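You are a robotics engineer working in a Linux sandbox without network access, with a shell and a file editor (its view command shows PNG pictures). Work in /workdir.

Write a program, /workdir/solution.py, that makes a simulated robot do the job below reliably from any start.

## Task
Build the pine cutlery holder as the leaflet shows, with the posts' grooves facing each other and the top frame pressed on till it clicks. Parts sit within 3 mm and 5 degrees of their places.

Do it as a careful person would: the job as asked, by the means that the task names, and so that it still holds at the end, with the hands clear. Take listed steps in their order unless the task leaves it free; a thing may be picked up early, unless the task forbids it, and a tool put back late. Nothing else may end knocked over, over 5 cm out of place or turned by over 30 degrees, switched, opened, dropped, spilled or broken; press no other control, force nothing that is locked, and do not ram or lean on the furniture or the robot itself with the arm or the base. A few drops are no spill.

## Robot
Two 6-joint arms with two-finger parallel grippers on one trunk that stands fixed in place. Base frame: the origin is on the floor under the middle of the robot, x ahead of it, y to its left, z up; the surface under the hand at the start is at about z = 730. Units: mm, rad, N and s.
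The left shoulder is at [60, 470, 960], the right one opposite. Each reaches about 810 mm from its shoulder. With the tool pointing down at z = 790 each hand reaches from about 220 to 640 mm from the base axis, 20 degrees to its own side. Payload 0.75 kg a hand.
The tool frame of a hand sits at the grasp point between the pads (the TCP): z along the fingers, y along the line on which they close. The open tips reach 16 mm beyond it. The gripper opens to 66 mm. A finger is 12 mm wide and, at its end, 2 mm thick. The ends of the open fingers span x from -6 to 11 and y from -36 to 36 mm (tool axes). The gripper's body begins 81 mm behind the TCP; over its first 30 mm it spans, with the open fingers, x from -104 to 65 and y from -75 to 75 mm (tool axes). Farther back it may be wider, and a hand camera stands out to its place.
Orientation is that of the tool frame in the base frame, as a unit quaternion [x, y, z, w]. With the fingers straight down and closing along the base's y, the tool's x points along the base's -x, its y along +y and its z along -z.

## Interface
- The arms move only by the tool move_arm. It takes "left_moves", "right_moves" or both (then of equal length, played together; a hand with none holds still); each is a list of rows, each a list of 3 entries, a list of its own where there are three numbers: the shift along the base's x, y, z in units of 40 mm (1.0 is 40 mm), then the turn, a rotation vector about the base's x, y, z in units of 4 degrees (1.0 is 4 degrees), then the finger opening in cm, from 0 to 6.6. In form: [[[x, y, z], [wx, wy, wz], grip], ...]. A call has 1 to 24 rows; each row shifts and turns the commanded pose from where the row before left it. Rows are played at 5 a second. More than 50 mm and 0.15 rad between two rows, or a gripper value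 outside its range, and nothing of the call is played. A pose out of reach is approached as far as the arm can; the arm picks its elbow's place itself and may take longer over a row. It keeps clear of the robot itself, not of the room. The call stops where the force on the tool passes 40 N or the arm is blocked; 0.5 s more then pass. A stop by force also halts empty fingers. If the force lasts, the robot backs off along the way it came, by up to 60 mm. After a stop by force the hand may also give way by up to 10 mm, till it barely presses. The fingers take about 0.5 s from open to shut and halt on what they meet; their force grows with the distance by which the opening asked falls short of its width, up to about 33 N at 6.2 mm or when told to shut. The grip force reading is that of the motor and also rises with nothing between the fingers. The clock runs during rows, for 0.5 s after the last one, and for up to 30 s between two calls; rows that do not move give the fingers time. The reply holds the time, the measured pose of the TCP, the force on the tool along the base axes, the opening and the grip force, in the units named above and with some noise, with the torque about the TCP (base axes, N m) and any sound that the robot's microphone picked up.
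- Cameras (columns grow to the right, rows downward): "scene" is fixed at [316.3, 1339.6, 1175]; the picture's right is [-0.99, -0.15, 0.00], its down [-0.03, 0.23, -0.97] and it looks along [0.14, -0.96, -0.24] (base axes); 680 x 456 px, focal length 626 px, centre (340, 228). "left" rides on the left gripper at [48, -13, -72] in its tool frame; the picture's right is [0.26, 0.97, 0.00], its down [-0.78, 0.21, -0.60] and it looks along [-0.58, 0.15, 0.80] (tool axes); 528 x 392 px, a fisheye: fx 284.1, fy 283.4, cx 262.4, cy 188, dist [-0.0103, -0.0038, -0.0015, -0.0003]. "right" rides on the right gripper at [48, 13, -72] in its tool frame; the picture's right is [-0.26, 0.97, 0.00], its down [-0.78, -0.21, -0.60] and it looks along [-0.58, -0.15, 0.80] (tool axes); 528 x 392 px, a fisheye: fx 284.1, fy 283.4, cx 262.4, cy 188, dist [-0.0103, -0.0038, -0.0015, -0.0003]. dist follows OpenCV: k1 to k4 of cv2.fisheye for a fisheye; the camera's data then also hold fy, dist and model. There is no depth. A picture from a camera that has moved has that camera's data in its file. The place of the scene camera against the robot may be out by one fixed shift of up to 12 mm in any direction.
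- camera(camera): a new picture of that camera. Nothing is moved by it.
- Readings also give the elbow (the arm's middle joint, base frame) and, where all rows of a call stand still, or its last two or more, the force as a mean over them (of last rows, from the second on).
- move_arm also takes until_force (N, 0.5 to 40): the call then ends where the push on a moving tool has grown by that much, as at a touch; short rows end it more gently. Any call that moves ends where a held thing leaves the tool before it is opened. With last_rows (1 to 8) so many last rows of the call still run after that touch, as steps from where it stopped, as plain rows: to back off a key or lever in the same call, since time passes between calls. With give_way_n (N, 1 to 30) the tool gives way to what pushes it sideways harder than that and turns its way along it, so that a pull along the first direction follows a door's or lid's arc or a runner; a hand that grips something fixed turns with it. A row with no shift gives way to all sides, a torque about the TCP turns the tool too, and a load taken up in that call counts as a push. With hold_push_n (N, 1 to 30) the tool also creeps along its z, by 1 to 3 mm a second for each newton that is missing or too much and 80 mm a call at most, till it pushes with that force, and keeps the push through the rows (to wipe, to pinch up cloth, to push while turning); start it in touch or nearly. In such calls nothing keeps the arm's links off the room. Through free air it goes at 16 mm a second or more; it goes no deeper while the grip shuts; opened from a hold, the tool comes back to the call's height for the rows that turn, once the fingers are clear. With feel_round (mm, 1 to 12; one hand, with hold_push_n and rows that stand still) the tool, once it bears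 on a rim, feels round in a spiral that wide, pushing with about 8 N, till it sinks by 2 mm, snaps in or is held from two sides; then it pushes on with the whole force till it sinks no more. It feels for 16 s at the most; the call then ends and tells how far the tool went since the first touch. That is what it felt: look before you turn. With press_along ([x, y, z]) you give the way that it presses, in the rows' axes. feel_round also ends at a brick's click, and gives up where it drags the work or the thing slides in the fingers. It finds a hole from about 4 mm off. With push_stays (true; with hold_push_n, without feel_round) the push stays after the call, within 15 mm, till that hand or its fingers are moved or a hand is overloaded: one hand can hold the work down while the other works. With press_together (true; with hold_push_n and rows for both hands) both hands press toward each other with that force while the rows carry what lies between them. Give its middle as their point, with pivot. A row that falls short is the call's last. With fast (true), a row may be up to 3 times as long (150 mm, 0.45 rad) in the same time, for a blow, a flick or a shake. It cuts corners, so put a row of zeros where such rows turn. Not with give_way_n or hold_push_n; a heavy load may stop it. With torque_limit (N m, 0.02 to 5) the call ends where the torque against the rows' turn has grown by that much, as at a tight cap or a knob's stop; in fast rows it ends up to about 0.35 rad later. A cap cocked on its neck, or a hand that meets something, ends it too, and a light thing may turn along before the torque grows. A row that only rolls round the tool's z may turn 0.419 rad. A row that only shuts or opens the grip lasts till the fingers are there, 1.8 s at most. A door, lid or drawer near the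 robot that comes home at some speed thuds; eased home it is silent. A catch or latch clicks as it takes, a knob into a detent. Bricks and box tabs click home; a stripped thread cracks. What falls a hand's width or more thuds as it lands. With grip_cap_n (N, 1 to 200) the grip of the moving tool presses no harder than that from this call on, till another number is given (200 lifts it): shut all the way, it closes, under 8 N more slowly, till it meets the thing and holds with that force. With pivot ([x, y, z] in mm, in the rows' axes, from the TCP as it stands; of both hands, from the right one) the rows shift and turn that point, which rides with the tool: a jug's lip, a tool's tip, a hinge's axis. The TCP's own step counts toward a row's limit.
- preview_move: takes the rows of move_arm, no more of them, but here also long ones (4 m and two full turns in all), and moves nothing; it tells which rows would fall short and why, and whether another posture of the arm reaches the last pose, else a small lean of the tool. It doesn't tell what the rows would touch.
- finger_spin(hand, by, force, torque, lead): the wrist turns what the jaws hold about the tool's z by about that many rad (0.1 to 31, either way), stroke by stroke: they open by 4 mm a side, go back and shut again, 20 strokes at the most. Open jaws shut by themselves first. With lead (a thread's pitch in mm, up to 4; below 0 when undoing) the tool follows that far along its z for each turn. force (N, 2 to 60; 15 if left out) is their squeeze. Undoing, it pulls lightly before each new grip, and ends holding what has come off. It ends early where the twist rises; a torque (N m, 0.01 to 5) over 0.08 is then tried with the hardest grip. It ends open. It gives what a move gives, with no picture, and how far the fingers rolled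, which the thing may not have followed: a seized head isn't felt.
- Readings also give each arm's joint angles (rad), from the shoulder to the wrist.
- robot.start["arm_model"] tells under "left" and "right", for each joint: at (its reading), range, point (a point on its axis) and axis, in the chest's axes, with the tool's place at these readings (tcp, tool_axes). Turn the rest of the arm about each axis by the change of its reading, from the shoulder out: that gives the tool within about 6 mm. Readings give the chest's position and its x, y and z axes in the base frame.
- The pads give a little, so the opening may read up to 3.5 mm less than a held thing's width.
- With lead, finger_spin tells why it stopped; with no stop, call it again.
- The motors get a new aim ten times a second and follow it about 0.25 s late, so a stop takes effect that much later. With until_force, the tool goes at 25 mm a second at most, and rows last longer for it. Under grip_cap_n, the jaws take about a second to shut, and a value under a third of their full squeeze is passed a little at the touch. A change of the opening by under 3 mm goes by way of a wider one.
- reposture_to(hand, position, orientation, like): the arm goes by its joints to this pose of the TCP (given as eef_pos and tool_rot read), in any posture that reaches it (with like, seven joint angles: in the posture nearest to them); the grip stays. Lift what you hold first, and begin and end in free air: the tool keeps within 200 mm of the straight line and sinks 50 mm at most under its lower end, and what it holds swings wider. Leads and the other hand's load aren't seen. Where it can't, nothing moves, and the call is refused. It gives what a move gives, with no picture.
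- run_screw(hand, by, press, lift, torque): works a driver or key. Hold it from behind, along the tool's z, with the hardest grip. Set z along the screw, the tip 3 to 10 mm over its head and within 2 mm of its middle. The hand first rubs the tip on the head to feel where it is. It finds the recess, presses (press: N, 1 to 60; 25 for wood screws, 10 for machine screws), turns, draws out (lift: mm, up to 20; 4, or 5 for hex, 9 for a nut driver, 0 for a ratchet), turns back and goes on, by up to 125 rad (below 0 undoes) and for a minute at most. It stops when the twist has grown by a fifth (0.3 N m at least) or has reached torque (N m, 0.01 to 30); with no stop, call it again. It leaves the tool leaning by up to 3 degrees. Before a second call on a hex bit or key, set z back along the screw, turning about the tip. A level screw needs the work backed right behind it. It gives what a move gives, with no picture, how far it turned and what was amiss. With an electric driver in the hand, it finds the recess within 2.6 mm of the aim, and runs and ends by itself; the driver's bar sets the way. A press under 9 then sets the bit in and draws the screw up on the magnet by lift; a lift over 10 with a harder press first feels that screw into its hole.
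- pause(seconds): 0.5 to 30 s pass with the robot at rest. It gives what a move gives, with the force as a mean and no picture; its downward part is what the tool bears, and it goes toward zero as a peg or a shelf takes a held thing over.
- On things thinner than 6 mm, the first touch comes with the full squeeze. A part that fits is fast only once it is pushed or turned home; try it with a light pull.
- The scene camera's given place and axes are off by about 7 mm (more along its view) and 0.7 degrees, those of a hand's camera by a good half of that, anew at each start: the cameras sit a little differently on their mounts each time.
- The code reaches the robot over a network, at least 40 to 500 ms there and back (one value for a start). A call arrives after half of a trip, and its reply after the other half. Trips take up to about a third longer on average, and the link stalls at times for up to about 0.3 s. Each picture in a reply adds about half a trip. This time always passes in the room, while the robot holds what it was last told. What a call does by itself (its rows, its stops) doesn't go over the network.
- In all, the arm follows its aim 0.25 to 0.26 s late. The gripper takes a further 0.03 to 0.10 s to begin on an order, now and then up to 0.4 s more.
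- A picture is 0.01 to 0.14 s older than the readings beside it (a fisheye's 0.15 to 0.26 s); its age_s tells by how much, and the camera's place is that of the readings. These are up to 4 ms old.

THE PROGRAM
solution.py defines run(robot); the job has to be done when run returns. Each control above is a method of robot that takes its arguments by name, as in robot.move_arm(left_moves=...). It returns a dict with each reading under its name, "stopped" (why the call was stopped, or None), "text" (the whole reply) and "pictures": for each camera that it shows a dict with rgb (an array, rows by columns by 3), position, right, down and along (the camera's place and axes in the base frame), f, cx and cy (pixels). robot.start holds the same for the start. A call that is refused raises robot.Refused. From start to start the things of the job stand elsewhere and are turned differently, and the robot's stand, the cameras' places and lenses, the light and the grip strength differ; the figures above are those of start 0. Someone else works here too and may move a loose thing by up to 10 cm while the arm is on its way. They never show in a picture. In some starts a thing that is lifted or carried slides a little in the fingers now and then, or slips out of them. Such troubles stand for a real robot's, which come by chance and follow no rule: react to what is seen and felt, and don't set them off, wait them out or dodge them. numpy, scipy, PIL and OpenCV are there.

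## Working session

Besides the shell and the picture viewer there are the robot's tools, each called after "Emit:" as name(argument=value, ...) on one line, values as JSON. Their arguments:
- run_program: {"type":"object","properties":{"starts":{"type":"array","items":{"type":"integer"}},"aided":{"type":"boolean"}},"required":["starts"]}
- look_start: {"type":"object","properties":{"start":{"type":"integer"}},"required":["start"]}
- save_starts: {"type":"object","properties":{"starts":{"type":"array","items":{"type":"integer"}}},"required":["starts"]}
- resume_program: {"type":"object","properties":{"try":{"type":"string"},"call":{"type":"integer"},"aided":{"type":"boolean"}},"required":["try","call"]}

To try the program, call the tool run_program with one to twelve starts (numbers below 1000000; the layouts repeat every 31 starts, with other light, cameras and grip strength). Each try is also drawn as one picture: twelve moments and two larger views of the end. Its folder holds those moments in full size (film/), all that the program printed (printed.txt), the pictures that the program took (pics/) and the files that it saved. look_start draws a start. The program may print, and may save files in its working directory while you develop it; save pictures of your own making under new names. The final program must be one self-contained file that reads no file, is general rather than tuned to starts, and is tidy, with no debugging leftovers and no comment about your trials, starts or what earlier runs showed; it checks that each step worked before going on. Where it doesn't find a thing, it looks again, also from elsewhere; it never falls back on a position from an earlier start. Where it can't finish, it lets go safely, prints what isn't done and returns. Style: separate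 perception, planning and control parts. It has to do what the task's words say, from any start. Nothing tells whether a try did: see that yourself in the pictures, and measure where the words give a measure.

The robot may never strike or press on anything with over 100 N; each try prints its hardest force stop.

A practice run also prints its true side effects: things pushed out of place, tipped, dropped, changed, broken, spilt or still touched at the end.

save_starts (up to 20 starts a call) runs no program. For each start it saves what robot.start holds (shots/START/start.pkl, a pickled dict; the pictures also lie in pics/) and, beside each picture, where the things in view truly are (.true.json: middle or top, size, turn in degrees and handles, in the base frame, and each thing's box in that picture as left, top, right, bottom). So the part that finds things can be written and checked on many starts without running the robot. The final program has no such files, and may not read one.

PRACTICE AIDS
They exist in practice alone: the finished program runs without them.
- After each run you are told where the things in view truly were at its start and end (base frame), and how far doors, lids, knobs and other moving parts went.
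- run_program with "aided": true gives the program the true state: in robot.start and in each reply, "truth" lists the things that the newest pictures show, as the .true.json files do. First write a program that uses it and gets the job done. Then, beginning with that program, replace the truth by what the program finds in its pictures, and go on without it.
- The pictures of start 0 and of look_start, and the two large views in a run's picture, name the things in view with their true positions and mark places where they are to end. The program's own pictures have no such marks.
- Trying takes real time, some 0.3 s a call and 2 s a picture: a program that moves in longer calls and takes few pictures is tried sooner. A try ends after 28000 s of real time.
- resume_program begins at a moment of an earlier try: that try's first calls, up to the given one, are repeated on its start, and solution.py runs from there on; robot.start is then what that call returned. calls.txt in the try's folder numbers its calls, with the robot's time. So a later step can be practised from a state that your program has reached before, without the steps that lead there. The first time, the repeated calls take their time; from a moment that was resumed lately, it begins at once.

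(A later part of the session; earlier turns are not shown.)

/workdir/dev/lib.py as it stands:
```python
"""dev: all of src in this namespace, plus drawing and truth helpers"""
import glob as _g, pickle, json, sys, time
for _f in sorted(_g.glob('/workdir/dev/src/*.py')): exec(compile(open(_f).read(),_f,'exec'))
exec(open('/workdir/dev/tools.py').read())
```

```bash
cd /workdir/dev; sed -n 1,330p src/c_perception.py
```

```text
# ======================================================================================
# Perception
# ======================================================================================


def read_joints(reply, side):
    return joints_for(side, pose(reply[side + '_eef_pos'], Rotation.from_quat(reply[side + '_tool_rot']).as_matrix()))


class Picture:
    """One picture of a hand's camera, with the arms' readings at that moment."""

    def __init__(self, data, reply, side, white=None):
        self.side, self.rgb = side, data['rgb']
        self.focal, self.centre = np.array([data['f'], data['fy']]), np.array([data['cx'], data['cy']])
        self.distortion = data['dist']
        self.joints = {s: read_joints(reply, s) for s in SIDES}
        self.opening = {s: reply[s + '_grip_width'] for s in SIDES}
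        self.smooth = cv2.GaussianBlur(self.rgb.astype(np.float32), (0, 0), .6)
        self.white = self.table_colour() if white is None else white
        self.open = self.clear = np.ones(self.rgb.shape[:2], bool)
        self.cues = {}

    def chroma(self):
        light = np.log(cv2.GaussianBlur(self.smooth, (0, 0), .8) + 4)
        return np.dstack([light[..., 0] - light[..., 1], light[..., 1] - light[..., 2]])

    def table_colour(self):
        """The chroma of the bright yellowish table top, against which the camera's colour cast is taken out."""
        chroma, green = self.chroma(), self.smooth[..., 1]
        yellowish = chroma[..., 1] > .18
        return np.median(chroma[yellowish & (green >= np.percentile(green[yellowish], 50))], axis=0) \
            if yellowish.mean() > .05 else None

    def project(self, points):
        """Pixels of points in the camera's frame."""
        off_axis = np.hypot(points[..., 0], points[..., 1]) + 1e-9
        angle = np.arctan2(off_axis, points[..., 2])
        square, k = np.minimum(angle * angle, 2), self.distortion
        radius = angle * (1 + square * (k[0] + square * (k[1] + square * (k[2] + square * k[3]))))
        return points[..., :2] * (radius / off_axis)[..., None] * self.focal + self.centre

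    def cells(self, pixels):
        height, width = self.clear.shape
        return np.clip(pixels[..., 1] + .5, 0, height - 1).astype(int), np.clip(pixels[..., 0] + .5, 0, width - 1).astype(int)

    def beside(self, pieces):
        """The pixels that are clear of the picture's rim and of these convex pieces (in the camera's frame)."""
        covered = np.zeros(self.clear.shape, np.uint8)
        for piece in pieces:
            points = between_corners(piece, 7)
            points = points[points[:, 2] > .2 * np.linalg.norm(points, axis=1)]
            if len(points) > 2:
                cv2.fillConvexPoly(covered, cv2.convexHull(self.project(points).round().astype(np.int32)), 1)
        covered[[0, -1]] = covered[:, [0, -1]] = 1
        rows, columns = np.indices(covered.shape)
        covered[np.hypot(columns - self.centre[0], rows - self.centre[1]) > 290] = 1
        return cv2.dilate(covered, np.ones((7, 7))) == 0

    def cue_maps(self, blur):
        """Per pixel: how strongly and which way an edge runs (2 maps), and how like each material it is (-1 to 1)."""
        if 0 not in self.cues:
            light = np.log(self.smooth + 12)
            gx, gy = cv2.Sobel(light, -1, 1, 0) / 8, cv2.Sobel(light, -1, 0, 1) / 8
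            energy = (gx * gx + gy * gy).sum(2) + .035 ** 2
            chroma = self.chroma() - (self.white if self.white is not None else (.07, .32))
            yellow = chroma[..., 1]
            red = chroma[..., 0] - .24 * yellow
            ramp = lambda value, width: np.clip(value / width, -1, 1)
            pine = np.minimum.reduce([ramp(red - .018, .015), ramp(.1 - red, .03), ramp(yellow + .08, .05)])
            grey = np.minimum(ramp(-.05 - red, .025), ramp(-.18 - yellow, .06))
            maps = [(gy * gy - gx * gx).sum(2) / energy, -2 * (gx * gy).sum(2) / energy,
                    pine, ramp(red - .1, .03), grey]
            self.cues[0] = np.dstack(maps).astype(np.float32)
        if blur not in self.cues:
            self.cues[blur] = cv2.GaussianBlur(self.cues[0] * self.clear[..., None], (0, 0), blur, borderType=cv2.BORDER_CONSTANT)
            self.cues[blur][..., :2] *= np.sqrt(blur)
        return self.cues[blur]

    def likeness(self, marks, frames, blur):
        """How well the picture bears out the marks, for each of the frames that carry them into the camera's."""
        points, directions, spots, materials = marks
        maps, frames = self.cue_maps(blur), frames.astype(np.float32)
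        pixels = self.project(carry(frames, points))
        run = self.project(carry(frames, points + directions)) - pixels
        u, v, edge = run[..., 0], run[..., 1], maps[self.cells(pixels)]
        length = np.hypot(u, v) + 1e-6
        along = (edge[..., 0] * (u * u - v * v) + edge[..., 1] * 2 * u * v) / length
        return along.sum(1) / length.sum(1) + .5 * maps[self.cells(self.project(carry(frames, spots))) + (1 + materials,)].mean(1)

    def find_edges(self, points, directions, runs, reach, strong=12):
        """For each run of points (in the camera's frame), how far across it the picture's edge lies.

        Returns each run's first index, its middle, the pixels that it moves across itself for each mm
        along the camera's axes, the edge's offset in pixels, and how plain that edge is (0 to 1).
        """
        pixels = self.project(points)
        along = self.project(points + .1 * directions) - pixels
        length = np.linalg.norm(along, axis=1)
        along /= length[:, None] + 1e-9
        across = along[:, ::-1] * (-1, 1)
        gains = np.stack([((self.project(points + .05 * axis) - pixels) * across).sum(1) / .05 for axis in np.eye(3)], 1)
        stations = np.arange(-reach - 1.5, reach + 1.6, .5)
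        profile = 0
        for shift in (-.7, .7):
            grid = (pixels + shift * along)[:, None] + stations[:, None] * across[:, None]
            profile += cv2.remap(self.smooth, grid.astype(np.float32), None, cv2.INTER_CUBIC, borderMode=cv2.BORDER_REPLICATE) / 2
        first = np.flatnonzero(np.r_[True, np.diff(runs) != 0])
        count = np.diff(np.r_[first, len(runs)])
        mean = lambda values: (np.add.reduceat(values, first).T / count).T
        profile = np.maximum(mean(profile), 1)
        slope = np.linalg.norm(profile[:, 2:] - profile[:, :-2], axis=2)
        stations = stations[2:-2]
        peaks = (slope[:, 1:-1] >= slope[:, 2:]) & (slope[:, 1:-1] > slope[:, :-2])
        merit = peaks * np.minimum(slope[:, 1:-1], strong) * np.exp(-.5 * (stations / (.6 * reach)) ** 2)
        best, rows = merit.argmax(1), np.arange(len(first))
        before, top, after = (slope[rows, best + k] for k in range(3))
        shifts = stations[best] + .25 * (before - after) / np.minimum(before - 2 * top + after, -1e-6)
        plain = (merit.max(1) > 0) * np.clip((top - 2) / 6, 0, 1) * np.minimum(mean(length) * count * 4, 1)
        return first, mean(points), mean(gains), shifts, plain


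class Body:
    """Something with a pose: in the room (no parent), on another body, or on a hand (parent 'left' or 'right').

    A body that is held by its parent stays near a home pose; its play is the covariance about that.
    """

    def __init__(self, name, shape, slot):
        self.name, self.shape, self.slot = name, shape, slice(slot, slot + 6)
        self.parent, self.local, self.known = None, np.eye(4), False
        self.home = self.play = None

    def root(self):
        return self.parent.root() if isinstance(self.parent, Body) else self


def spread(shift, height, tilt, yaw):
    """Standard deviations of a pose in its own frame, from mm and degrees."""
    return np.array([shift, shift, height, tilt * DEG, tilt * DEG, yaw * DEG])


SLIP = np.array([.1, .02, .14, .07 * DEG, .2 * DEG, .04 * DEG])     # how a part moves between the pads, in their frame
SLIDING = np.array([1, 0, 1, 0, 1, 0])                              # which of those motions last; the pads undo the others


class Scene:
    """Where everything is, kept by a Kalman filter that is fed with the edges in the hands' pictures.

    Besides the bodies' poses it keeps what the arms' readings miss: an offset for each joint, which
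    drifts as the arm moves, and the way each camera sits on its hand.
    """

    def __init__(self, joints):
        self.joints, self.joints_seen = dict(joints), dict(joints)
        self.offsets = {side: np.zeros(6) for side in SIDES}
        self.offset_slot = {side: slice(6 * k, 6 * k + 6) for k, side in enumerate(SIDES)}
        self.covariance = np.diag(np.tile([.01, .012, .015, .04, .04, .05], 2) ** 2)
        self.nodes, self.random = [], np.random.default_rng(0)
        self.cameras = {side: self.add(side + ' camera', None) for side in SIDES}
        for side, camera in self.cameras.items():
            self.put(camera, side, camera_mount(side), spread(3, 4.5, .35, .45))

    # ---- bookkeeping

    def add(self, name, shape):
        self.nodes.append(Body(name, shape, len(self.covariance)))
        self.covariance = np.pad(self.covariance, (0, 6))
        self.loosen(self.nodes[-1], np.ones(6))
        return self.nodes[-1]

    def put(self, body, parent, local, deviations, tied=False):
        body.parent, body.local, body.known = parent, local, True
        body.home, body.play = (local, np.diag(np.square(deviations))) if tied else (None, None)
        self.covariance[body.slot] = self.covariance[:, body.slot] = 0
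        self.loosen(body, deviations)

    def loosen(self, body, deviations):
        self.covariance[body.slot, body.slot] += np.diag(np.square(deviations) + 1e-10)

    def grip(self, body, side, grasp):
        """Takes a body to be in a hand by about this grasp, centred and squared by the pads."""
        self.put(body, side, self.slid(invert(grasp), invert(self.pose(side)) @ self.pose(body)), np.zeros(6), tied=True)
        body.play = self.slip(body, (.5, .3, .5, .3 * DEG, .8 * DEG, .3 * DEG))
        self.covariance[body.slot, body.slot] += body.play

    @staticmethod
    def slid(local, towards):
        """A held body's pose after sliding between the pads as near as it can to another."""
        return PADS @ nudge(offset(PADS, towards @ invert(local) @ PADS) * SLIDING) @ invert(PADS) @ local

    @staticmethod
    def slip(body, deviations):
        """The covariance of a held body's pose for deviations in the pads' frame."""
        motion = twists_of(invert(body.local) @ PADS) * deviations
        return motion @ motion.T

    def let_move(self, body, amount):
        """Allows for a body having slid between the pads; or on the table, with the readings being farther off too."""
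        if body.parent in SIDES:
            self.covariance[body.slot, body.slot] += self.slip(body, np.minimum(amount, (99, 10, 99, 10, 99, 10)) * SLIP)
        else:
            self.loosen(body, amount * spread(.3, 0, 0, .22))

    def let_swing(self, body, pivot, angle):
        """Allows for a body having turned on the table about a point of its own."""
        motion = twists_of(pose(pivot))[:, 5] * angle
        self.covariance[body.slot, body.slot] += np.outer(motion, motion)

    def rattle(self, share=.25):
        """Forgets a share of what is known of held bodies' poses beyond that they are near their homes."""
        kept = np.sqrt(1 - share)
        for body in [body for body in self.nodes if body.home is not None]:
            body.local = blend(body.home, body.local, kept)
            self.covariance[body.slot] *= kept
            self.covariance[:, body.slot] *= kept
            self.covariance[body.slot, body.slot] += share * body.play

    def let_drift(self, side, amount):
        """Allows for an arm's offsets having changed as on a way of so many rad."""
        slot = self.offset_slot[side]
        self.covariance[slot, slot] += np.diag(np.square([.001, .002, .002, .003, .003, .003]) * amount)

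    def forget(self, body):
        body.known = False

    def bodies(self):
        return [body for body in self.nodes if body.shape and body.known and body.root().known]

    def family(self, head):
        return [body for body in self.bodies() if body is head or body.parent is head]

    def save(self):
        return dict(self.offsets), [(node.parent, node.local, node.known) for node in self.nodes], self.covariance.copy()

    def restore(self, saved, step=None):
        """Goes back to saved poses, or to those moved by a step of the filter's state."""
        step = np.zeros(len(self.covariance)) if step is None else step
        self.offsets = {side: saved[0][side] + step[self.offset_slot[side]] for side in SIDES}
        for node, (parent, local, known) in zip(self.nodes, saved[1]):
            node.parent, node.local, node.known = parent, local @ nudge(step[node.slot]), known
        self.covariance = saved[2].copy()

    def pose(self, node, joints=None):
        """The true pose of a body or of a hand's tool."""
        if node is None:
            return np.eye(4)
        if node in SIDES:
            return tool_at(node, (joints or self.joints)[node] + self.offsets[node])
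        return self.pose(node.parent, joints) @ node.local

    def twists(self, node, joints):
        """How each entry of the filter's state moves a body or a tool."""
        if isinstance(node, Body):
            result = self.twists(node.parent, joints)
            result[:, node.slot] = twists_of(self.pose(node, joints))
            return result
        result = np.zeros((6, len(self.covariance)))
        if node:
            _, axes, points = arm_chain(node, joints[node] + self.offsets[node])
            result[:, self.offset_slot[node]] = np.c_[np.cross(points, axes), axes].T
        return result

    def sighting(self, picture, body):
        """A body's pose in a picture's camera frame, and how the filter's state moves it there."""
        camera = self.cameras[picture.side]
        to_camera = invert(self.pose(camera, picture.joints))
        motion = twists_of(to_camera) @ (self.twists(body, picture.joints) - self.twists(camera, picture.joints))
        return to_camera @ self.pose(body, picture.joints), motion

    # ---- what a picture should show

    def take_in(self, picture):
        """Allows for what may have changed since the last picture, and masks the grippers."""
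        self.rattle()
        for side in SIDES:
            self.let_drift(side, np.linalg.norm(picture.joints[side] - self.joints_seen[side]) + .02)
        self.joints_seen = dict(picture.joints)
        self.mask(picture)

    def mask(self, picture):
        """Marks which pixels are clear of the other hand (open), and of the camera's own fingers too (clear)."""
        side, other = picture.side, OTHER[picture.side]
        to_camera = invert(self.pose(self.cameras[side], picture.joints))
        own, others = ([carry(to_camera @ self.pose(hand, picture.joints), piece) for piece in pieces] for hand, pieces in (
            (side, gripper_pieces(picture.opening[side])[0]), (other, sum(gripper_pieces(picture.opening[other]), []))))
        picture.open = picture.beside(others)
        picture.clear, picture.cues = picture.open & picture.beside(own), {}

    def in_sight(self, picture, body, points):
        """The indices of those points on a body that the picture should show."""
        camera = self.cameras[picture.side]
        eye = self.pose(camera, picture.joints)
        points = carry(self.pose(body, picture.joints), points)
        seen = carry(invert(eye), points)
        cells = picture.cells(picture.project(seen))
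        index = np.flatnonzero(picture.open[cells])
        index = index[picture.clear[cells][index] | ~fingers_hide(camera.local[:3, 3], carry(camera.local, seen[index]), picture.opening[picture.side])]
        for other in self.bodies():
            if len(index):
                to_other = invert(self.pose(other, picture.joints))
                index = index[~other.shape.hides(carry(to_other, eye[:3, 3]), carry(to_other, points[index]))]
        return index

    def runs_in_sight(self, picture, bodies):
        return sum(len(set(body.shape.run[self.in_sight(picture, body, body.shape.points)])) for body in bodies)

    def marks(self, picture, bodies, frame, count=250, only_in_sight=True):
        """A sample of the bodies' edges and spots in the given frame, for Picture.likeness."""
        columns = [], [], [], []
        for body in bodies:
            shape, place = body.shape, invert(frame) @ self.pose(body, picture.joints)
            edges, spots = ((self.in_sight(picture, body, points) if only_in_sight else np.flatnonzero(points[:, 2] > 6.5))
                            for points in (shape.points, shape.spots))
            values = (carry(place, shape.points[edges]), shape.directions[edges] @ place[:3, :3].T,
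                      carry(place, shape.spots[spots]), shape.spot_materials[spots])
            for column, value in zip(columns, values):
                column.append(value)
        points, directions, spots, materials = (np.concatenate(column) for column in columns)
        if min(len(points), len(spots)) < 8:
            return None
        some, few = self.random.permutation(len(points))[:count], self.random.permutation(len(spots))[:count]
        return points[some].astype(np.float32), directions[some].astype(np.float32), spots[few].astype(np.float32), materials[few]

    # ---- fitting

    def rough_step(self, picture, bodies, step, covariance):
        """Where bodies that move as one may be too far off for the edge fit, searches the picture for them.

        The search keeps to what the covariance allows. Returns the step and covariance that result.
```

```bash
cd /workdir/dev; sed -n 331,580p src/c_perception.py; cat hooks.py; cat hook.py; cat t21.py
```

```text
        """
        eye = self.pose(self.cameras[picture.side], picture.joints)
        marks = self.marks(picture, bodies, eye)
        if marks is None:
            return step, covariance
        middle = pose(marks[0].mean(0))
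        motion = twists_of(invert(middle)) @ self.sighting(picture, bodies[0])[1]
        doubt = motion @ covariance @ motion.T + 1e-10 * np.eye(6)
        mean, scatter = np.zeros(6), 2 * doubt
        for attempt in range(14):
            trials = self.random.multivariate_normal(mean, scatter, 500 if attempt < 3 else 200, method='cholesky')
            frames = middle @ nudge(trials) @ invert(middle)
            wander = np.linalg.norm(picture.project(carry(frames[:40], marks[0][:40])).std(0), axis=1).mean()
            if wander < (2.0 if attempt == 0 else .8):
                break
            merit = picture.likeness(marks, frames, 6 if wander > 12 else 3 if wander > 4 else 1.5)
            merit -= .004 * (trials @ np.linalg.inv(doubt) * trials).sum(1)
            best = trials[np.argsort(-merit)[:25]]
            mean, scatter = best.mean(0), .8 * np.cov(best.T) + .2 * scatter
        if attempt == 0:
            return step, covariance
        gain = covariance @ motion.T @ np.linalg.inv(doubt)
        return step + gain @ mean, covariance - .98 * gain @ doubt @ gain.T

    def edge_rows(self, picture, body, index, reach):
        """The filter's measurements for some of a body's edge points: Jacobian, offsets, plainness, precision."""
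        shape = body.shape
        frame, motion = self.sighting(picture, body)
        first, middles, gains, offsets, plain = picture.find_edges(
            carry(frame, shape.points[index]), shape.directions[index] @ frame[:3, :3].T, shape.run[index], reach)
        lines = shape.line[index][first]
        variance = (.2 ** 2 + .1 ** 2 * (gains ** 2).sum(1)) * (1 + .4 * np.bincount(lines)[lines])
        return np.c_[gains, np.cross(middles, gains)] @ motion, offsets, plain, 1 / variance

    def finger_rows(self, picture, reach):
        """The same for the edges of the camera's own open fingers, which tell how it sits on the hand."""
        points, directions, _ = finger_outline(picture.opening[picture.side])
        camera = self.cameras[picture.side]
        frame = invert(camera.local)
        _, middles, gains, offsets, plain = picture.find_edges(
            carry(frame, points), directions @ frame[:3, :3].T, np.arange(len(points)) // 2, reach, strong=60)
        jacobian = np.zeros((len(offsets), len(self.covariance)))
        jacobian[:, camera.slot] = -np.c_[gains, np.cross(middles, gains)]
        return jacobian, offsets, plain, np.full(len(offsets), 1 / .7 ** 2)

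    def settle(self, measure, reaches, step=None):
        """The filter's update, repeated with a shrinking reach while the model closes in on the edges."""
        saved, prior = self.save(), np.linalg.inv(self.covariance)
        step = np.zeros(len(prior)) if step is None else step
        for reach in reaches:
            self.restore(saved, step)
            rows = measure(reach)
            if not rows:
                return
            jacobian, offsets, plain, precision = (np.concatenate(column) for column in zip(*rows))
            wanted = offsets + jacobian @ step
            for width in (.6, .35, .25, .25):
                weights = plain * precision / (1 + ((wanted - jacobian @ step) / (width * reach + .2)) ** 2) ** 2
                information = prior + jacobian.T @ (jacobian * weights[:, None])
                step = np.linalg.solve(information, jacobian.T @ (weights * wanted))
        self.restore(saved, step)
        covariance = np.linalg.inv(information)
        self.covariance = (covariance + covariance.T) / 2

    def fit(self, picture, bodies):
        """Brings the estimate in line with what the picture shows of these bodies."""
        saved, step, covariance = self.save(), np.zeros(len(self.covariance)), self.covariance
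        for root in sorted({body.root() for body in bodies}, key=lambda root: (np.trace(covariance[root.slot, root.slot]), root.name)):
            step, covariance = self.rough_step(picture, [body for body in bodies if body.root() is root], step, covariance)
            self.restore(saved, step)
        shown = {body: self.in_sight(picture, body, body.shape.points) for body in bodies}
        self.restore(saved)
        self.settle(lambda reach: [self.edge_rows(picture, body, index, reach) for body, index in shown.items() if len(index) > 3],
                    (5, 3, 2, 2), step)

    def fit_mount(self, picture):
        """Finds how the camera sits on its hand from the dark fingers' outline. Tells whether that was plain to see."""
        saved, camera = self.save(), self.cameras[picture.side]
        points, directions, inside = finger_outline(picture.opening[picture.side])
        outward = np.cross(directions, points - camera.local[:3, 3])
        outward *= (np.sign((outward * (points - inside)).sum(1)) / np.linalg.norm(outward, axis=1))[:, None]
        shifts = np.array(list(itertools.product(np.arange(-18, 18.1, 1.5), repeat=3)))
        light = cv2.GaussianBlur(np.log(picture.smooth.mean(2) + 12), (0, 0), 1.5)
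        beyond, within = (light[picture.cells(picture.project(carry(invert(camera.local), points + s * outward) - shifts[:, None]))]
                          for s in (1.2, -1.2))
        step = np.zeros(len(self.covariance))
        step[camera.slot][:3] = shifts[np.clip(beyond - within, -.3, .3).mean(1).argmax()]
        self.settle(lambda reach: [self.finger_rows(picture, reach)], (7, 5, 3, 2), step)
        _, offsets, plain, _ = self.finger_rows(picture, 3)
        found = ((np.abs(offsets) < 1.5) & (plain > .1)).mean() > .7
        if not found:
            self.restore(saved)
        self.mask(picture)
        return found

    def support(self, picture, body):
        """How many runs of the body's edges are in sight, the share of their length that is found, and of its colour."""
        shape, frame = body.shape, self.sighting(picture, body)[0]
        edges, spots = self.in_sight(picture, body, shape.points), self.in_sight(picture, body, shape.spots)
        cells = picture.cells(picture.project(carry(frame, shape.spots[spots])))
        tint = (picture.cue_maps(0)[cells + (1 + shape.spot_materials[spots],)] > 0).sum() / max(len(spots), 1)
        if len(edges) <= 3:
            return 0, 0.0, tint
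        _, offsets, plain, _ = self.edge_rows(picture, body, edges, 2)
        ends = [picture.project(carry(frame, shape.points[edges] + k * shape.directions[edges])) for k in (0, 1)]
        lengths = np.bincount(np.unique(shape.run[edges], return_inverse=True)[1], np.linalg.norm(ends[1] - ends[0], axis=1))
        return len(offsets), np.average(np.clip((1.3 - np.abs(offsets)) / .8, 0, 1) * (plain > .1), weights=np.minimum(lengths, 20)), tint

    def merit(self, picture, bodies):
        """The share of the bodies' edges in sight that the picture shows, less if the colours disagree."""
        runs, edges, tint = np.array([self.support(picture, body) for body in bodies]).T
        return (runs @ edges - np.maximum(0, .5 * runs.sum() - runs @ tint)) / max(runs.sum(), 16)

    def shows(self, picture, body):
        """Whether the picture bears out the body; None if too little of it should be in sight."""
        runs, edges, tint = self.support(picture, body)
        return None if runs < 12 else bool(edges > .45 and edges + min(tint, .7) > 1.05)

    def track(self, picture, head, amounts, focus=None, origin=None):
        """Fits a thing and what stands on it, allowing it to have moved by ever greater amounts till it fits well.

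        Last of all it starts again from the origin, if one is given. Returns the merit of the best fit,
        in which the focus counts as much as all else; None if little is in sight.
        """
        before, family, outcomes = self.save(), self.family(head), []
        runs = self.runs_in_sight(picture, family)
        judged = [family] + ([[focus]] if focus and self.runs_in_sight(picture, [focus]) >= 16 else [])
        tries = [(head.local, amount) for amount in amounts] + [(origin, amounts[-1])] * (origin is not None)
        for start, amount in tries if runs >= 16 else tries[:1]:
            self.restore(before)
            head.local = start
            self.let_move(head, amount)
            if head.parent is None and outcomes:
                self.let_drift(picture.side, (amount / 4) ** 2)
            self.fit(picture, family)
            merit = np.mean([self.merit(picture, bodies) for bodies in judged])
            outcomes.append((merit - (.03 + 1 / max(runs, 1)) * len(outcomes), merit, amount, self.save()))
            if merit > (.7 if head.parent is None or len(outcomes) > 1 else .9):
                break
        _, merit, amount, outcome = max(outcomes, key=lambda outcome: outcome[0])
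        self.restore(outcome)
        if head.parent in SIDES and amount >= 4:
            head.home = self.slid(head.home, head.local)
        return merit if runs >= 16 else None

    def candidates(self, picture, body, centre, radius, yaws, count=4):
        """The likeliest upright poses of a body, with what stands on it, within a square about a centre."""
        self.put(body, None, pose(), np.ones(6))
        marks = self.marks(picture, self.family(body), pose(), 120, only_in_sight=False)
        grid, to_camera = body.shape.size / 11, invert(self.pose(self.cameras[picture.side], picture.joints))
        steps = np.arange(-radius, radius + 1, grid)
        frames = np.array([[upright(0, 0, centre[2], yaw)] for yaw in yaws]).repeat(len(steps) ** 2, axis=1)
        frames[..., :2, 3] = np.array(list(itertools.product(steps, steps))) + centre[:2]
        merits = np.concatenate([picture.likeness(marks, to_camera @ batch, round(grid / 3)) for batch in frames])
        frames, best = np.concatenate(frames), []
        for _ in range(count):
            best.append(frames[merits.argmax()])
            alike = np.abs(frames[:, :2, 0] @ best[-1][:2, 0]) > np.cos(25 * DEG)
            merits[alike & (np.linalg.norm(frames[:, :2, 3] - best[-1][:2, 3], axis=1) < 3 * grid)] = -np.inf
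        return best

    def locate(self, picture, body, centre, radius, yaws):
        """Searches for a body that stands about level near the centre. Tells whether the picture bears it out."""
        saved, outcomes = self.save(), []
        tilt = 2.5 if body.shape is FRAME else .1
        for candidate in self.candidates(picture, body, centre, radius, yaws):
            self.restore(saved)
            self.put(body, None, candidate, spread(body.shape.size / 18, .2 + tilt, tilt, 5))
            self.fit(picture, self.family(body))
            runs, edges, tint = np.array([self.support(picture, member) for member in self.family(body)]).T
            merit = runs @ (edges + tint) / max(runs.sum(), 70)
            if merit > 1.3:
                outcomes.append((merit + self.support(picture, body)[1], self.save()))
        self.restore(max(outcomes, key=lambda outcome: outcome[0], default=(0, saved))[1])
        return bool(outcomes)


PLAY = {POST: spread(.5, .3, .3, 1.5), WIDE_PANEL: spread(.6, .3, .3, .4), NARROW_PANEL: spread(.6, .3, .3, .6), FRAME: spread(1, 2, 1, .6)}
LEAN = 1.3 * DEG


class Kit:
    """The kit's things in a scene, and which places are filled so far."""

    def __init__(self, scene):
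        self.scene, self.filled, self.slots = scene, {}, {}
        self.base, self.frame = scene.add('base', BASE), scene.add('top frame', FRAME)
        self.boards = [scene.add('post board', POST_BOARD), scene.add('panel board', PANEL_BOARD)]
        self.parts, self.racks = [self.frame], {}
        for board, rack in zip(self.boards, (POST_RACK, PANEL_RACK)):
            for shape, x, y, yaw in rack:
                self.parts.append(scene.add(f'part {len(self.parts)}', shape))
                self.racks[self.parts[-1]] = board, upright(x, y, BOARD_THICKNESS, yaw)
                self.shelve(self.parts[-1])

    def shelve(self, part):
        """Takes a part to stand in its rack; the frame to lie below where it was last."""
        if part is self.frame:
            last = self.scene.pose(part)
            self.scene.put(part, None, upright(*last[:2, 3], TABLE_Z + BOARD_THICKNESS, yaw_of(last)), spread(3, 2, 2.5, 2))
        else:
            self.scene.put(part, *self.racks[part], spread(.7, .2, .4, .7), tied=True)

    def origin(self, part):
        """The board that a spare part is on, and its pose there."""
        board = part.parent or self.boards[1]
        return board, invert(self.scene.pose(board)) @ self.scene.pose(part)

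    def spare(self, shape):
        return [part for part in self.parts if part.shape is shape and part.known and part not in self.filled.values()]

    def steps_left(self):
        steps = [[place for place in step if place not in self.filled] for step in LEAFLET]
        return [step for step in steps if step]

    def settle(self, place, slot, part, proud=0.0):
        """Takes a part to be in its slot, anywhere within the play of its fit, or up to so high above it."""
        self.filled[place], self.slots[part] = part, slot
        self.scene.put(part, self.base, raised(slot, proud / 2), PLAY[part.shape] + spread(0, proud / 2, 0, 0), tied=True)

    def let_lean(self, slot):
        """Allows for the posts at a panel's ends leaning along it: they give way to the lightest touch."""
        for part in self.filled.values():
            if part.shape is POST and abs(carry(invert(slot), self.slots[part][:3, 3])[1]) < 1:
                axis = np.r_[0, 0, 0, self.slots[part][:3, :3].T @ slot[:3, 1]]
                part.play = np.maximum(part.play, np.diag(np.square(LEAN * axis)))

    def unsettle(self, part):
        self.filled = {place: other for place, other in self.filled.items() if other is not part}

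    def seat(self, holder, place, slot):
        """The slot in the room, shifted and turned to suit the parts that hold it as they really stand.

        A panel is not shifted along itself, for what stands at its ends may have been pushed there by it.
        """
        neighbours = [(self.scene.pose(part), self.slots[part], part.shape) for part in self.filled.values()]
        base = self.scene.pose(holder)
        if place.shape is POST or holder is not self.base:
            return base @ slot
        mouths, moved = carry(raised(slot, place.mouth - 1), place.mates), []
        for mouth in mouths:
            real, ideal, _ = min(neighbours, key=lambda other: other[2].distance(carry(invert(other[1]), mouth[None]))[0])
            moved.append(carry(invert(base @ slot) @ real @ invert(ideal), mouth)[:2] @ (1, 1j))
        moved = np.array(moved)
        yaw = np.angle(moved @ (place.mates[:, :2] @ (1, -1j)))
        return base @ slot @ upright(moved.mean().real * (place.shape is FRAME), moved.mean().imag, 0, yaw)


# dev instrumentation: logging, overlays, checkpoints
import os, traceback
_print=print
def print(*a,**k):
    if 'file' not in k and a and isinstance(a[0],str) and not a[0].startswith('['):
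        log(*a); Dev.line+=f' <{Dev.robot.n}:{a[0].replace("Setback: ","").replace("The holder is built, and its top frame has clicked on.","OK").replace("the ","")}>'; return
    _print(*a,**k)
def extra(o): return [l[:150] for l in o['text'].split('\n') if l.strip() and not l.startswith(('left_','right_','time','chest','left joints','right joints')) and 'stops so far' not in l]
class Dev: idx=[]; amounts=[]; dz=''; line=''; ims=[]; sheets=0; robot=None; job=None; quiet=open('detail.txt','w')
def log(*a): print(f"[{Dev.robot.n} t{Dev.job.hands.reply['time']:.0f}]",*a,file=Dev.quiet,flush=True)
def say(*a): log(*a); print(f"[{Dev.robot.n} t{Dev.job.hands.reply['time']:.0f}]",*a)
def f6(v): return ' '.join(f'{x:.2f}' for x in np.r_[v[:3],v[3:]/DEG])
def flush_ims(force=False):
    if len(Dev.ims)>=12 or (force and Dev.ims): sheet(Dev.ims,4,f'ov{Dev.sheets:02d}.jpg'); Dev.sheets+=1; Dev.ims=[]
def hook(cls,name,after=None,before=None):
    f=getattr(cls,name)
    def g(self,*a,**k):
        if before: before(self,*a,**k)
        r=f(self,*a,**k)
        if after: after(self,r,*a,**k)
        return r
    setattr(cls,name,g)
def sup(S,p,b): r,e,t=S.support(p,b); return f'{b.name}:{r}/{e:.2f}/{t:.2f}'
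def shoot(j,text):
    Dev.ims.append(draw(j.scene,Dev.pic,1,text=f'{Dev.robot.n} {text}')); Dev.idx.append(Dev.robot.n); flush_ims()
hook(Hands,'picture',lambda h,r,side:setattr(Dev,'pic',r))
hook(Scene,'let_move',lambda S,r,b,a:Dev.amounts.append(f'{b.name[0]}{a:.0f}'))
def took(): a=','.join(Dev.amounts); Dev.amounts=[]; return a
def a_inspect(j,r,side,body):
    who=sys._getframe(2).f_code.co_name; shoot(j,who); log('look',who,f'ov{Dev.sheets}',r,sup(j.scene,Dev.pic,body),sup(j.scene,Dev.pic,body.root()),took(),*([f'proud {offset(j.kit.slots[body],body.local)[2]:.1f}'] if who=='release' and body.parent is j.kit.base else []))
hook(Job,'inspect',a_inspect)
def hook_always(cls,name,after,before=None):
    f=getattr(cls,name)
    def g(self,*a,**k):
        if before: before(self,*a,**k)
        try: return f(self,*a,**k)
        finally: after(self,*a,**k)
    setattr(cls,name,g)
def a_hold(j,t,picture=None):
    if picture is None: shoot(j,'hold'); log('look pick held',f6(offset(PADS,t.part.local@t.grasp@PADS)),sup(j.scene,Dev.pic,t.part),took())
hook_always(Job,'check_hold',a_hold)
def a_locate(S,r,p,body,*a,**k):
    log('locate',body.name,r,*([f6(offset(pose(),S.pose(body))),sup(S,p,body)] if r else [])); shoot(Dev.job,f'locate {body.name} {r}')
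hook(Scene,'locate',a_locate)
def a_watch(j,t,*a,**k):
    o=j.hands.reply; r=Dev.pic; shoot(j,'watch')
    log(' ',sys._getframe(2).f_code.co_name,Dev.dz,f'h {j.height(t):.1f}','seen',f6(j.miss(t)),'| read',Dev.read,'| held',f6(offset(pose(8*Z),t.part.local@t.grasp@pose(8*Z))),'| F',np.round(o[t.side+'_contact_force']),f'{j.scene.merit(r,[t.part]):.2f} {j.scene.merit(r,j.scene.family(j.kit.base)):.2f}',took())
hook_always(Job,'watch',a_watch,lambda j,t,*a,**k:setattr(Dev,'read',' '.join(f'{x:.1f}' for x in j.miss(t)[:3])))
fb=lambda b:f'({b[0,3]:.0f},{b[1,3]:.0f},{yaw_of(b)/DEG:.0f})'
def b_push(j,push,side,tools): checkpoint(j); b=j.kit.base.local; Dev.line+=f' P{side[0]}{lean_of(tools[0])}'; log('== push',side,lean_of(tools[0]),'at',push.point[:2],fb(b),'->',fb(b@push.motion[-1]))
hook(Job,'push_base',None,b_push)
def b_slide(j,t,way): b_fit(j,t); Dev.line+=f' [S{t.side[0]}{lean_of(t.grasp)}{t.place.name[0]}]'; log('== slide',fb(way[0]),'->',fb(way[-1]))
hook(Job,'slide_base',lambda j,r,t,way:log('slid to',fb(j.kit.base.local),'final',f6(offset(t.slot,t.part.local))),b_slide)
def b_fit(j,t): checkpoint(j); Dev.t=t; Dev.dz=''; Dev.dabs=Dev.tries=0; log('==',t.place.name,t.side,t.part.name,'lean',lean_of(t.grasp),'at',t.grasp[:3,3].round(),'slot',t.slot[:2,3],f'cost {t.cost:.1f}',f'tip {offset(t.grasp,t.pickup)[3:]/DEG}'); Dev.line+=' T'*(not np.allclose(t.grasp,t.pickup))
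def a_fit(j,r,t): Dev.line+='' if abs(h:=Dev.pitch)<6 else f' ~{h:.0f}'; Dev.line+=f' {t.place.name[0]}{t.side[0]}{lean_of(t.grasp)}:{Dev.dabs}'+(f'b{Dev.tries}' if Dev.tries else ''); log('fitted',t.place.name,'dabs',Dev.dabs,'blocked',Dev.tries,'final',f6(offset(t.slot,t.part.local)),sup(j.scene,Dev.pic,t.part))
hook(Job,'fit_part',a_fit,b_fit)
hook(Job,'release',lambda j,r,t:setattr(Dev,'line',Dev.line+(f' proud{j.miss(t)[2]:.0f}' if j.miss(t)[2]>2.5 else '')),lambda j,t:setattr(Dev,'pitch',offset(PADS,t.part.local@t.grasp@PADS)[4]/DEG))
hook(Hands,'dab',lambda *a:(setattr(Dev,'dabs',Dev.dabs+1),setattr(Dev,'dz',''),log('  dab',f6(Dev.job.miss(Dev.t)))))
hook(Aim,'blocked_at',lambda *a:(setattr(Dev,'tries',Dev.tries+1),log('   blocked',a[2].height,'mates',carry(nudge(a[4]),a[0].place.mates)[:,2].round(1),'-> aim',a[0].point*(1,1,1/DEG))))
hook(Hands,'creep',lambda *a:setattr(Dev,'dz',''))
hook(Hands,'shift_height',lambda h,r,side,c,*a,**k:setattr(Dev,'dz',f'dz {c:.1f}'))
hook(Hands,'set_grip',lambda h,r,side,o: o==0 and log('shut',h.width(side),h.reply[side+'_grasp_force']))
PLACES=sum(LEAFLET,[])
def checkpoint(j):
    if j.held: return
    S=j.scene; nm=lambda p:p.name if isinstance(p,Body) else p
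    pickle.dump(dict(nodes=[(nm(n.parent),n.local,n.known) for n in S.nodes],S={k:v for k,v in vars(S).items() if k in('joints','joints_seen','offsets','covariance')},
        H={k:v for k,v in vars(j.hands).items() if k not in('robot','scene','reply')},filled={PLACES.index(p):b.name for p,b in j.kit.filled.items()},
        P={k:v for k,v in vars(j.planner).items() if k not in('kit','scene')},J={k:v for k,v in vars(j).items() if k not in('scene','hands','kit','planner','held','inside')},time=j.hands.reply['time'],n=Dev.robot.n),open(f'cp{Dev.robot.n}.pkl','wb'))
def load_checkpoint(j,fn):
    d=pickle.load(open(fn,'rb')); S=j.scene; B={n.name:n for n in S.nodes}
    for n,(p,l,k) in zip(S.nodes,d['nodes']): n.parent,n.local,n.known=B.get(p,p),l,k
    vars(S).update(d['S']); vars(j.hands).update(d['H']); vars(j).update(d['J']); j.kit.filled={PLACES[i]:B[n] for i,n in d['filled'].items()}
    for b in j.kit.racks:
        if b.parent in j.kit.boards: j.kit.shelve(b)
    for p,b in j.kit.filled.items(): j.kit.settle(p,min(p.slots,key=lambda own:np.abs(own-b.local)[:3,:3].sum()),b)
    j.planner=Planner(j.kit); vars(j.planner).update(d['P']); return d
class Spy2(Spy):
    def __getattr__(self,name):
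        f=getattr(self.r,name)
        def g(**a):
            o=f(**a); self.n+=1; self.log.append((name,a,{k:v for k,v in o.items() if k!='pictures'}))
            if name!='camera' and (extra(o) or o['stopped']): log('   !',o['stopped'] or '',extra(o)); Dev.line+=' !'+';'.join(e.replace('heard: ','')[:50] for e in extra(o))
            return o
        return g
def run(robot):
    Dev.robot=robot=Spy2(robot); robot.log=[]; Dev.job=j=Job(robot); t=time.time()
    try:
        if robot.start['time']>1:
            d=load_checkpoint(j,open('/workdir/dev/resume.txt').read().strip()); robot.n=d['n']; say('resumed',d['time'])
            for nm in('back_off','take_stock'): setattr(j,nm,lambda nm=nm:delattr(j,nm))
        globals().get('experiment',Job.build)(j)
    except Exception: say(traceback.format_exc()[-900:])
    finally: flush_ims(True); robot.dump(); pickle.dump(Dev.idx,open('ovidx.pkl','wb')); say(Dev.line,f'| cpu {time.process_time():.0f}s')
exec(open('/workdir/dev/tools.py').read())
exec(open('/workdir/dev/hooks.py').read())
from lib import *
rng=np.random.default_rng(int(sys.argv[1]))
fb=lambda b:f'({b[0,3]:.0f},{b[1,3]:.0f},{yaw_of(b)/DEG:.0f})'
for st in (map(int,sys.argv[2:]) if sys.argv[2:] else range(31)):
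    S,K=true_kit(st); P=Planner(K); t=time.time(); s=f'{st:2d} '; fails=0; worst=0
    while K.steps_left() and fails<3:
        for n in range(8):
            if not K.filled and (r:=P.plan_push()):
                push,side,tools=r; m=push.motion[-1]
                K.base.local=K.base.local@upright(*(m[:2,3]*rng.normal(.9,.1)+rng.normal(0,2,2)),0,yaw_of(m)*rng.normal(1,.2)+rng.normal(0,.04)); s+=f'P{side[0]}{lean_of(tools[0])} '
            elif K.filled and (r:=P.plan_slide(1+n)):
                h,way=r; sl=upright(*h.slot[:3,3]); K.base.local=way[-1]@sl@upright(*rng.normal(0,1.5,2),0,rng.choice([-1,1])*(.12 if h.part.shape is POST else .02))@invert(sl); s+=f'[S{h.side[0]}{lean_of(h.grasp)}{h.place.name[0]}{fb(way[-1])}] '
            else: break
        x=P.plan_transfer()
        if not x: s+='NONE '; P.shun(); fails+=1; continue
        s+=f'{x.place.name[0]}{x.side[0]}{lean_of(x.grasp)}'+(f'T{np.linalg.norm(offset(x.grasp,x.pickup)[3:])/DEG:.0f} ' if not np.allclose(x.grasp,x.pickup) else ' '); K.settle(x.place,x.slot,x.part); worst=max(worst,x.cost)
    print(s,f'worst {worst:.1f} ({time.time()-t:.0f}s)',flush=True)
```

```bash
cd /workdir; ls tries 2>/dev/null | tail -5; ls -d */ ; cat dev/d.sh; cat dev/ed.py; cat dev/replay.py; cat dev/t44.py | head -50
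```

```text
dev/
pics/
runs/
shots/
start0/
view/
#!/bin/bash
# dev/d.sh 031_196 from to
f=/workdir/runs/${1/_/_start}/detail.txt
awk -v a=$2 -v b=$3 '{n=substr($1,2)+0} n>=a && n<=b' $f | grep -v "\]   dab [-0-9]" | sed 's/| read[^|]*//; s/ t[0-9]*\]/]/; s/carry_over/carry/; s/push_home/push/; s/   */ /g' | cut -c1-${4:-200}
def sub(fn,a,b):
    fn='/workdir/dev/'+fn; s=open(fn).read(); assert s.count(a)==1,(fn,a,s.count(a)); open(fn,'w').write(s.replace(a,b))
def between(fn,a,b,new):
    fn='/workdir/dev/'+fn; s=open(fn).read(); assert s.count(a)==1,(fn,a,s.count(a)); i=s.index(a); j=s.index(b,i) if b else len(s); open(fn,'w').write(s[:i]+new+s[j:])
A,B,C,D,E,F,H='src/a_geometry.py','src/b_kit.py','src/c_perception.py','src/d_planning.py','src/e_control.py','src/f_job.py','hooks.py'
"""replays the perception of the fits in logged runs: python replay.py batch start[:n] ..."""
from lib import *
import re,glob,os
PLACES=sum(LEAFLET,[])
def f6(v): return ' '.join(f'{x:5.1f}' for x in np.r_[v[:3],v[3:]/DEG])
class FakeHands: pass
AM=[]; _lm=Scene.let_move
def lm(S,b,a): AM.append(f'{b.name[0]}{a:.0f}'); _lm(S,b,a)
Scene.let_move=lm
def episodes(run):
    L=open(f'/workdir/runs/{run}/detail.txt').read().split('\n'); out=[]
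    for i,l in enumerate(L):
        m=re.match(r'\[(\d+) t\d+\] == (\w+ ?\w*) (left|right) (part \d+|top frame) lean (\S+) at .* slot \[\s*(\S+)\s+(\S+?)\s*\]',l)
        if m and '== slide' not in L[i+1] and os.path.exists(f'/workdir/runs/{run}/cp{m[1]}.pkl'):
            ev=[]
            for l in L[i+1:]:
                if ' == ' in l or 'Setback' in l or 'look release' in l: break
                k=re.match(r'\[(\d+) t\d+\]\s+(look pick|shut|carry_over|dab(?= +h)|enter|lower|push_home)',l)
                if k: ev.append((int(k[1]),k[2],l))
            if any(e[1]=='carry_over' for e in ev) and any(e[1]=='shut' for e in ev): out.append((int(m[1]),m[2],m[3],m[4],int(m[5]),(float(m[6]),float(m[7])),ev))
    return out
STOP=int(os.environ.get('STOP',1e9))
def replay(run,P,ep,verbose=False,ims=None,chain=False):
    n0,pname,side,partname,lean,xy,ev=ep
    d=pickle.load(open(f'/workdir/runs/{run}/cp{n0}.pkl','rb')); j=Job.__new__(Job); S=j.scene=Scene(d['S']['joints']); K=j.kit=Kit(S); Bd={n.name:n for n in S.nodes}
    for n,(p,l,k) in zip(S.nodes,d['nodes']): n.parent,n.local,n.known=Bd.get(p,p),l,k
    vars(S).update(d['S'])
    for b in K.racks:
        if b.parent in K.boards: K.shelve(b)
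    for i,n in d['filled'].items(): K.settle(PLACES[i],min(PLACES[i].slots,key=lambda own:np.abs(own-Bd[n].local)[:3,:3].sum()),Bd[n])
    if chain:
        j,t,_=replay.state; S,K=j.scene,j.kit; Bd={n.name:n for n in S.nodes}
        _,s,data,reply=next(p for p in P if p[0]+1==n0); j.settle(t,max(j.miss(t)[2],0)); j.held=None
        S.joints={s:read_joints(reply,s) for s in SIDES}; p=Picture(data,reply,t.side,d['H']['white'][t.side]); j.hands.picture=lambda side:(S.take_in(p),p)[1]
        S.loosen(K.base,spread(1,0,0,.7)); j.inspect(t.side,t.part); j.settle(t,0)
    place=next(p for p in PLACES if p.name==pname and np.allclose(p.slots[0][:2,3],xy)); part=Bd[partname]
    j.hands=FakeHands(); t=None; byn={p[0]+1:p for p in P}; merits=[]; amounts=''
    for n,what,line in ev:
        if what=='shut':
            G=GRASPS[part.shape]; rel=invert(S.pose(part))@S.pose(side)
            k=min(range(len(G.tools)),key=lambda k:np.linalg.norm(offset(G.tools[k],rel)*(1,1,1,100,100,100)))
            t=Transfer(side,part,K.base,place,place.slots[0],k,0); S.grip(part,side,t.grasp); j.held=t; first=True; continue
        if n>STOP: break
        _,s,data,reply=byn[n]; S.joints={s:read_joints(reply,s) for s in SIDES}
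        p=Picture(data,reply,side,d['H']['white'][side]); j.hands.picture=lambda side:(S.take_in(p),p)[1]
        try:
            if t is None: j.inspect(side,part)
            elif what=='look pick': j.check_hold(t)
            else:
                if first: t.slot=min(place.slots,key=lambda s:abs(offset(S.pose(K.base)@s,S.pose(part))[5]))
                j.watch(t,give=4 if first else 2 if what=='push_home' else 1); first=False
                if what=='carry_over' and j.height(t)<place.hover+12 and part.shape in (WIDE_PANEL,NARROW_PANEL): K.let_lean(t.slot)
        except Trouble as e: amounts+='!'; verbose and print(e)
        last=','.join(AM); amounts+=str(len(AM)); AM.clear()
        if t: merits.append((S.merit(p,[part]),S.merit(p,S.family(K.base)))); held=offset(PADS,part.local@t.grasp@PADS)
        if verbose: print(n,what,last,*([f6(j.miss(t)),'|',f6(held),np.round(merits[-1],2),S.runs_in_sight(p,[part])] if t else [np.round(S.support(p,part),2)]))
        if ims is not None: ims.append(draw(S,p,1,text=f'{n} {what}'))
    replay.state=j,t,p
    old=np.array(re.search(r'seen (.*?) \|',ev[-1][2])[1].split(),float)
    print(run[-3:],f'{n0:4d}',pname[0]+side[0],f'{lean:3d} miss',f6(j.miss(t)),'| old',f6(old*(1,1,1,DEG,DEG,DEG)),'| held',f6(held),np.round(np.median(merits[1:],0),2),amounts,flush=True)
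if __name__=='__main__':
  for a in sys.argv[2:]:
    st,*ns=a.split(':'); run=f'{sys.argv[1]}_start{st}'; P=pictures_of(run)
    for ep in episodes(run):
        if not ns: replay(run,P,ep)
        elif str(ep[0]) in ns: ims=[]; replay(run,P,ep,True,ims); sheet(ims[:4]+ims[4:-4][::max(1,(len(ims)-8+3)//4)][:4]+ims[-4:],4,'/workdir/view/a.png')
import replay as R, sys
from replay import *
run=sys.argv[1].replace('_','_start'); n0=int(sys.argv[2]); want=[int(a) for a in sys.argv[3:]]
P=pictures_of(run); ep=next(e for e in episodes(run) if e[0]==n0); ns=[e[0] for e in ep[-1] if e[1] not in('shut','look pick')]
w=Job.watch; k=[0]; first=[]
def watch(j,t,give=1.0):
    S=j.scene; n=ns[k[0]]; k[0]+=1; last=t.part.local
    if not first: first.append(last)
    w(j,t,give)
    if n in want:
        p=[c.cell_contents for c in j.hands.picture.__closure__ if isinstance(c.cell_contents,Picture)][0]; sv=S.save(); home=t.part.home
        print(n,'taken',f6(offset(PADS,t.part.local@t.grasp@PADS)),'%.2f'%S.merit(p,[t.part]))
        for nm,st in (('last',last),('first',first[0])):
          for a in (0,3,10,10):
            S.restore(sv); t.part.local=st; S.let_move(t.part,a); S.fit(p,[t.part]); 
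            sh=t.part.shape; e=S.in_sight(p,t.part,sh.points); _,off,plain,_=S.edge_rows(p,t.part,e,3); fi=np.flatnonzero(np.r_[True,np.diff(sh.run[e])!=0]); ln=sh.line[e][fi]
            print('   ',nm,a,f6(offset(PADS,t.part.local@t.grasp@PADS)),'%.2f'%S.merit(p,[t.part]),' '.join(f'{l}:{(ln==l).sum()}/{np.median(off[ln==l]):.1f}/{plain[ln==l].mean():.1f}' for l in np.unique(ln)))
        S.restore(sv)
Job.watch=watch; R.STOP=max(want)
replay(run,P,ep)
for l in np.unique(WIDE_PANEL.line): q=WIDE_PANEL.points[WIDE_PANEL.line==l]; abs(q[0,1])<3.1 and (q[:,0].min()<-50 or q[:,0].max()>50) and print(l,q[0].round(),q[-1].round(),end='; ')
```

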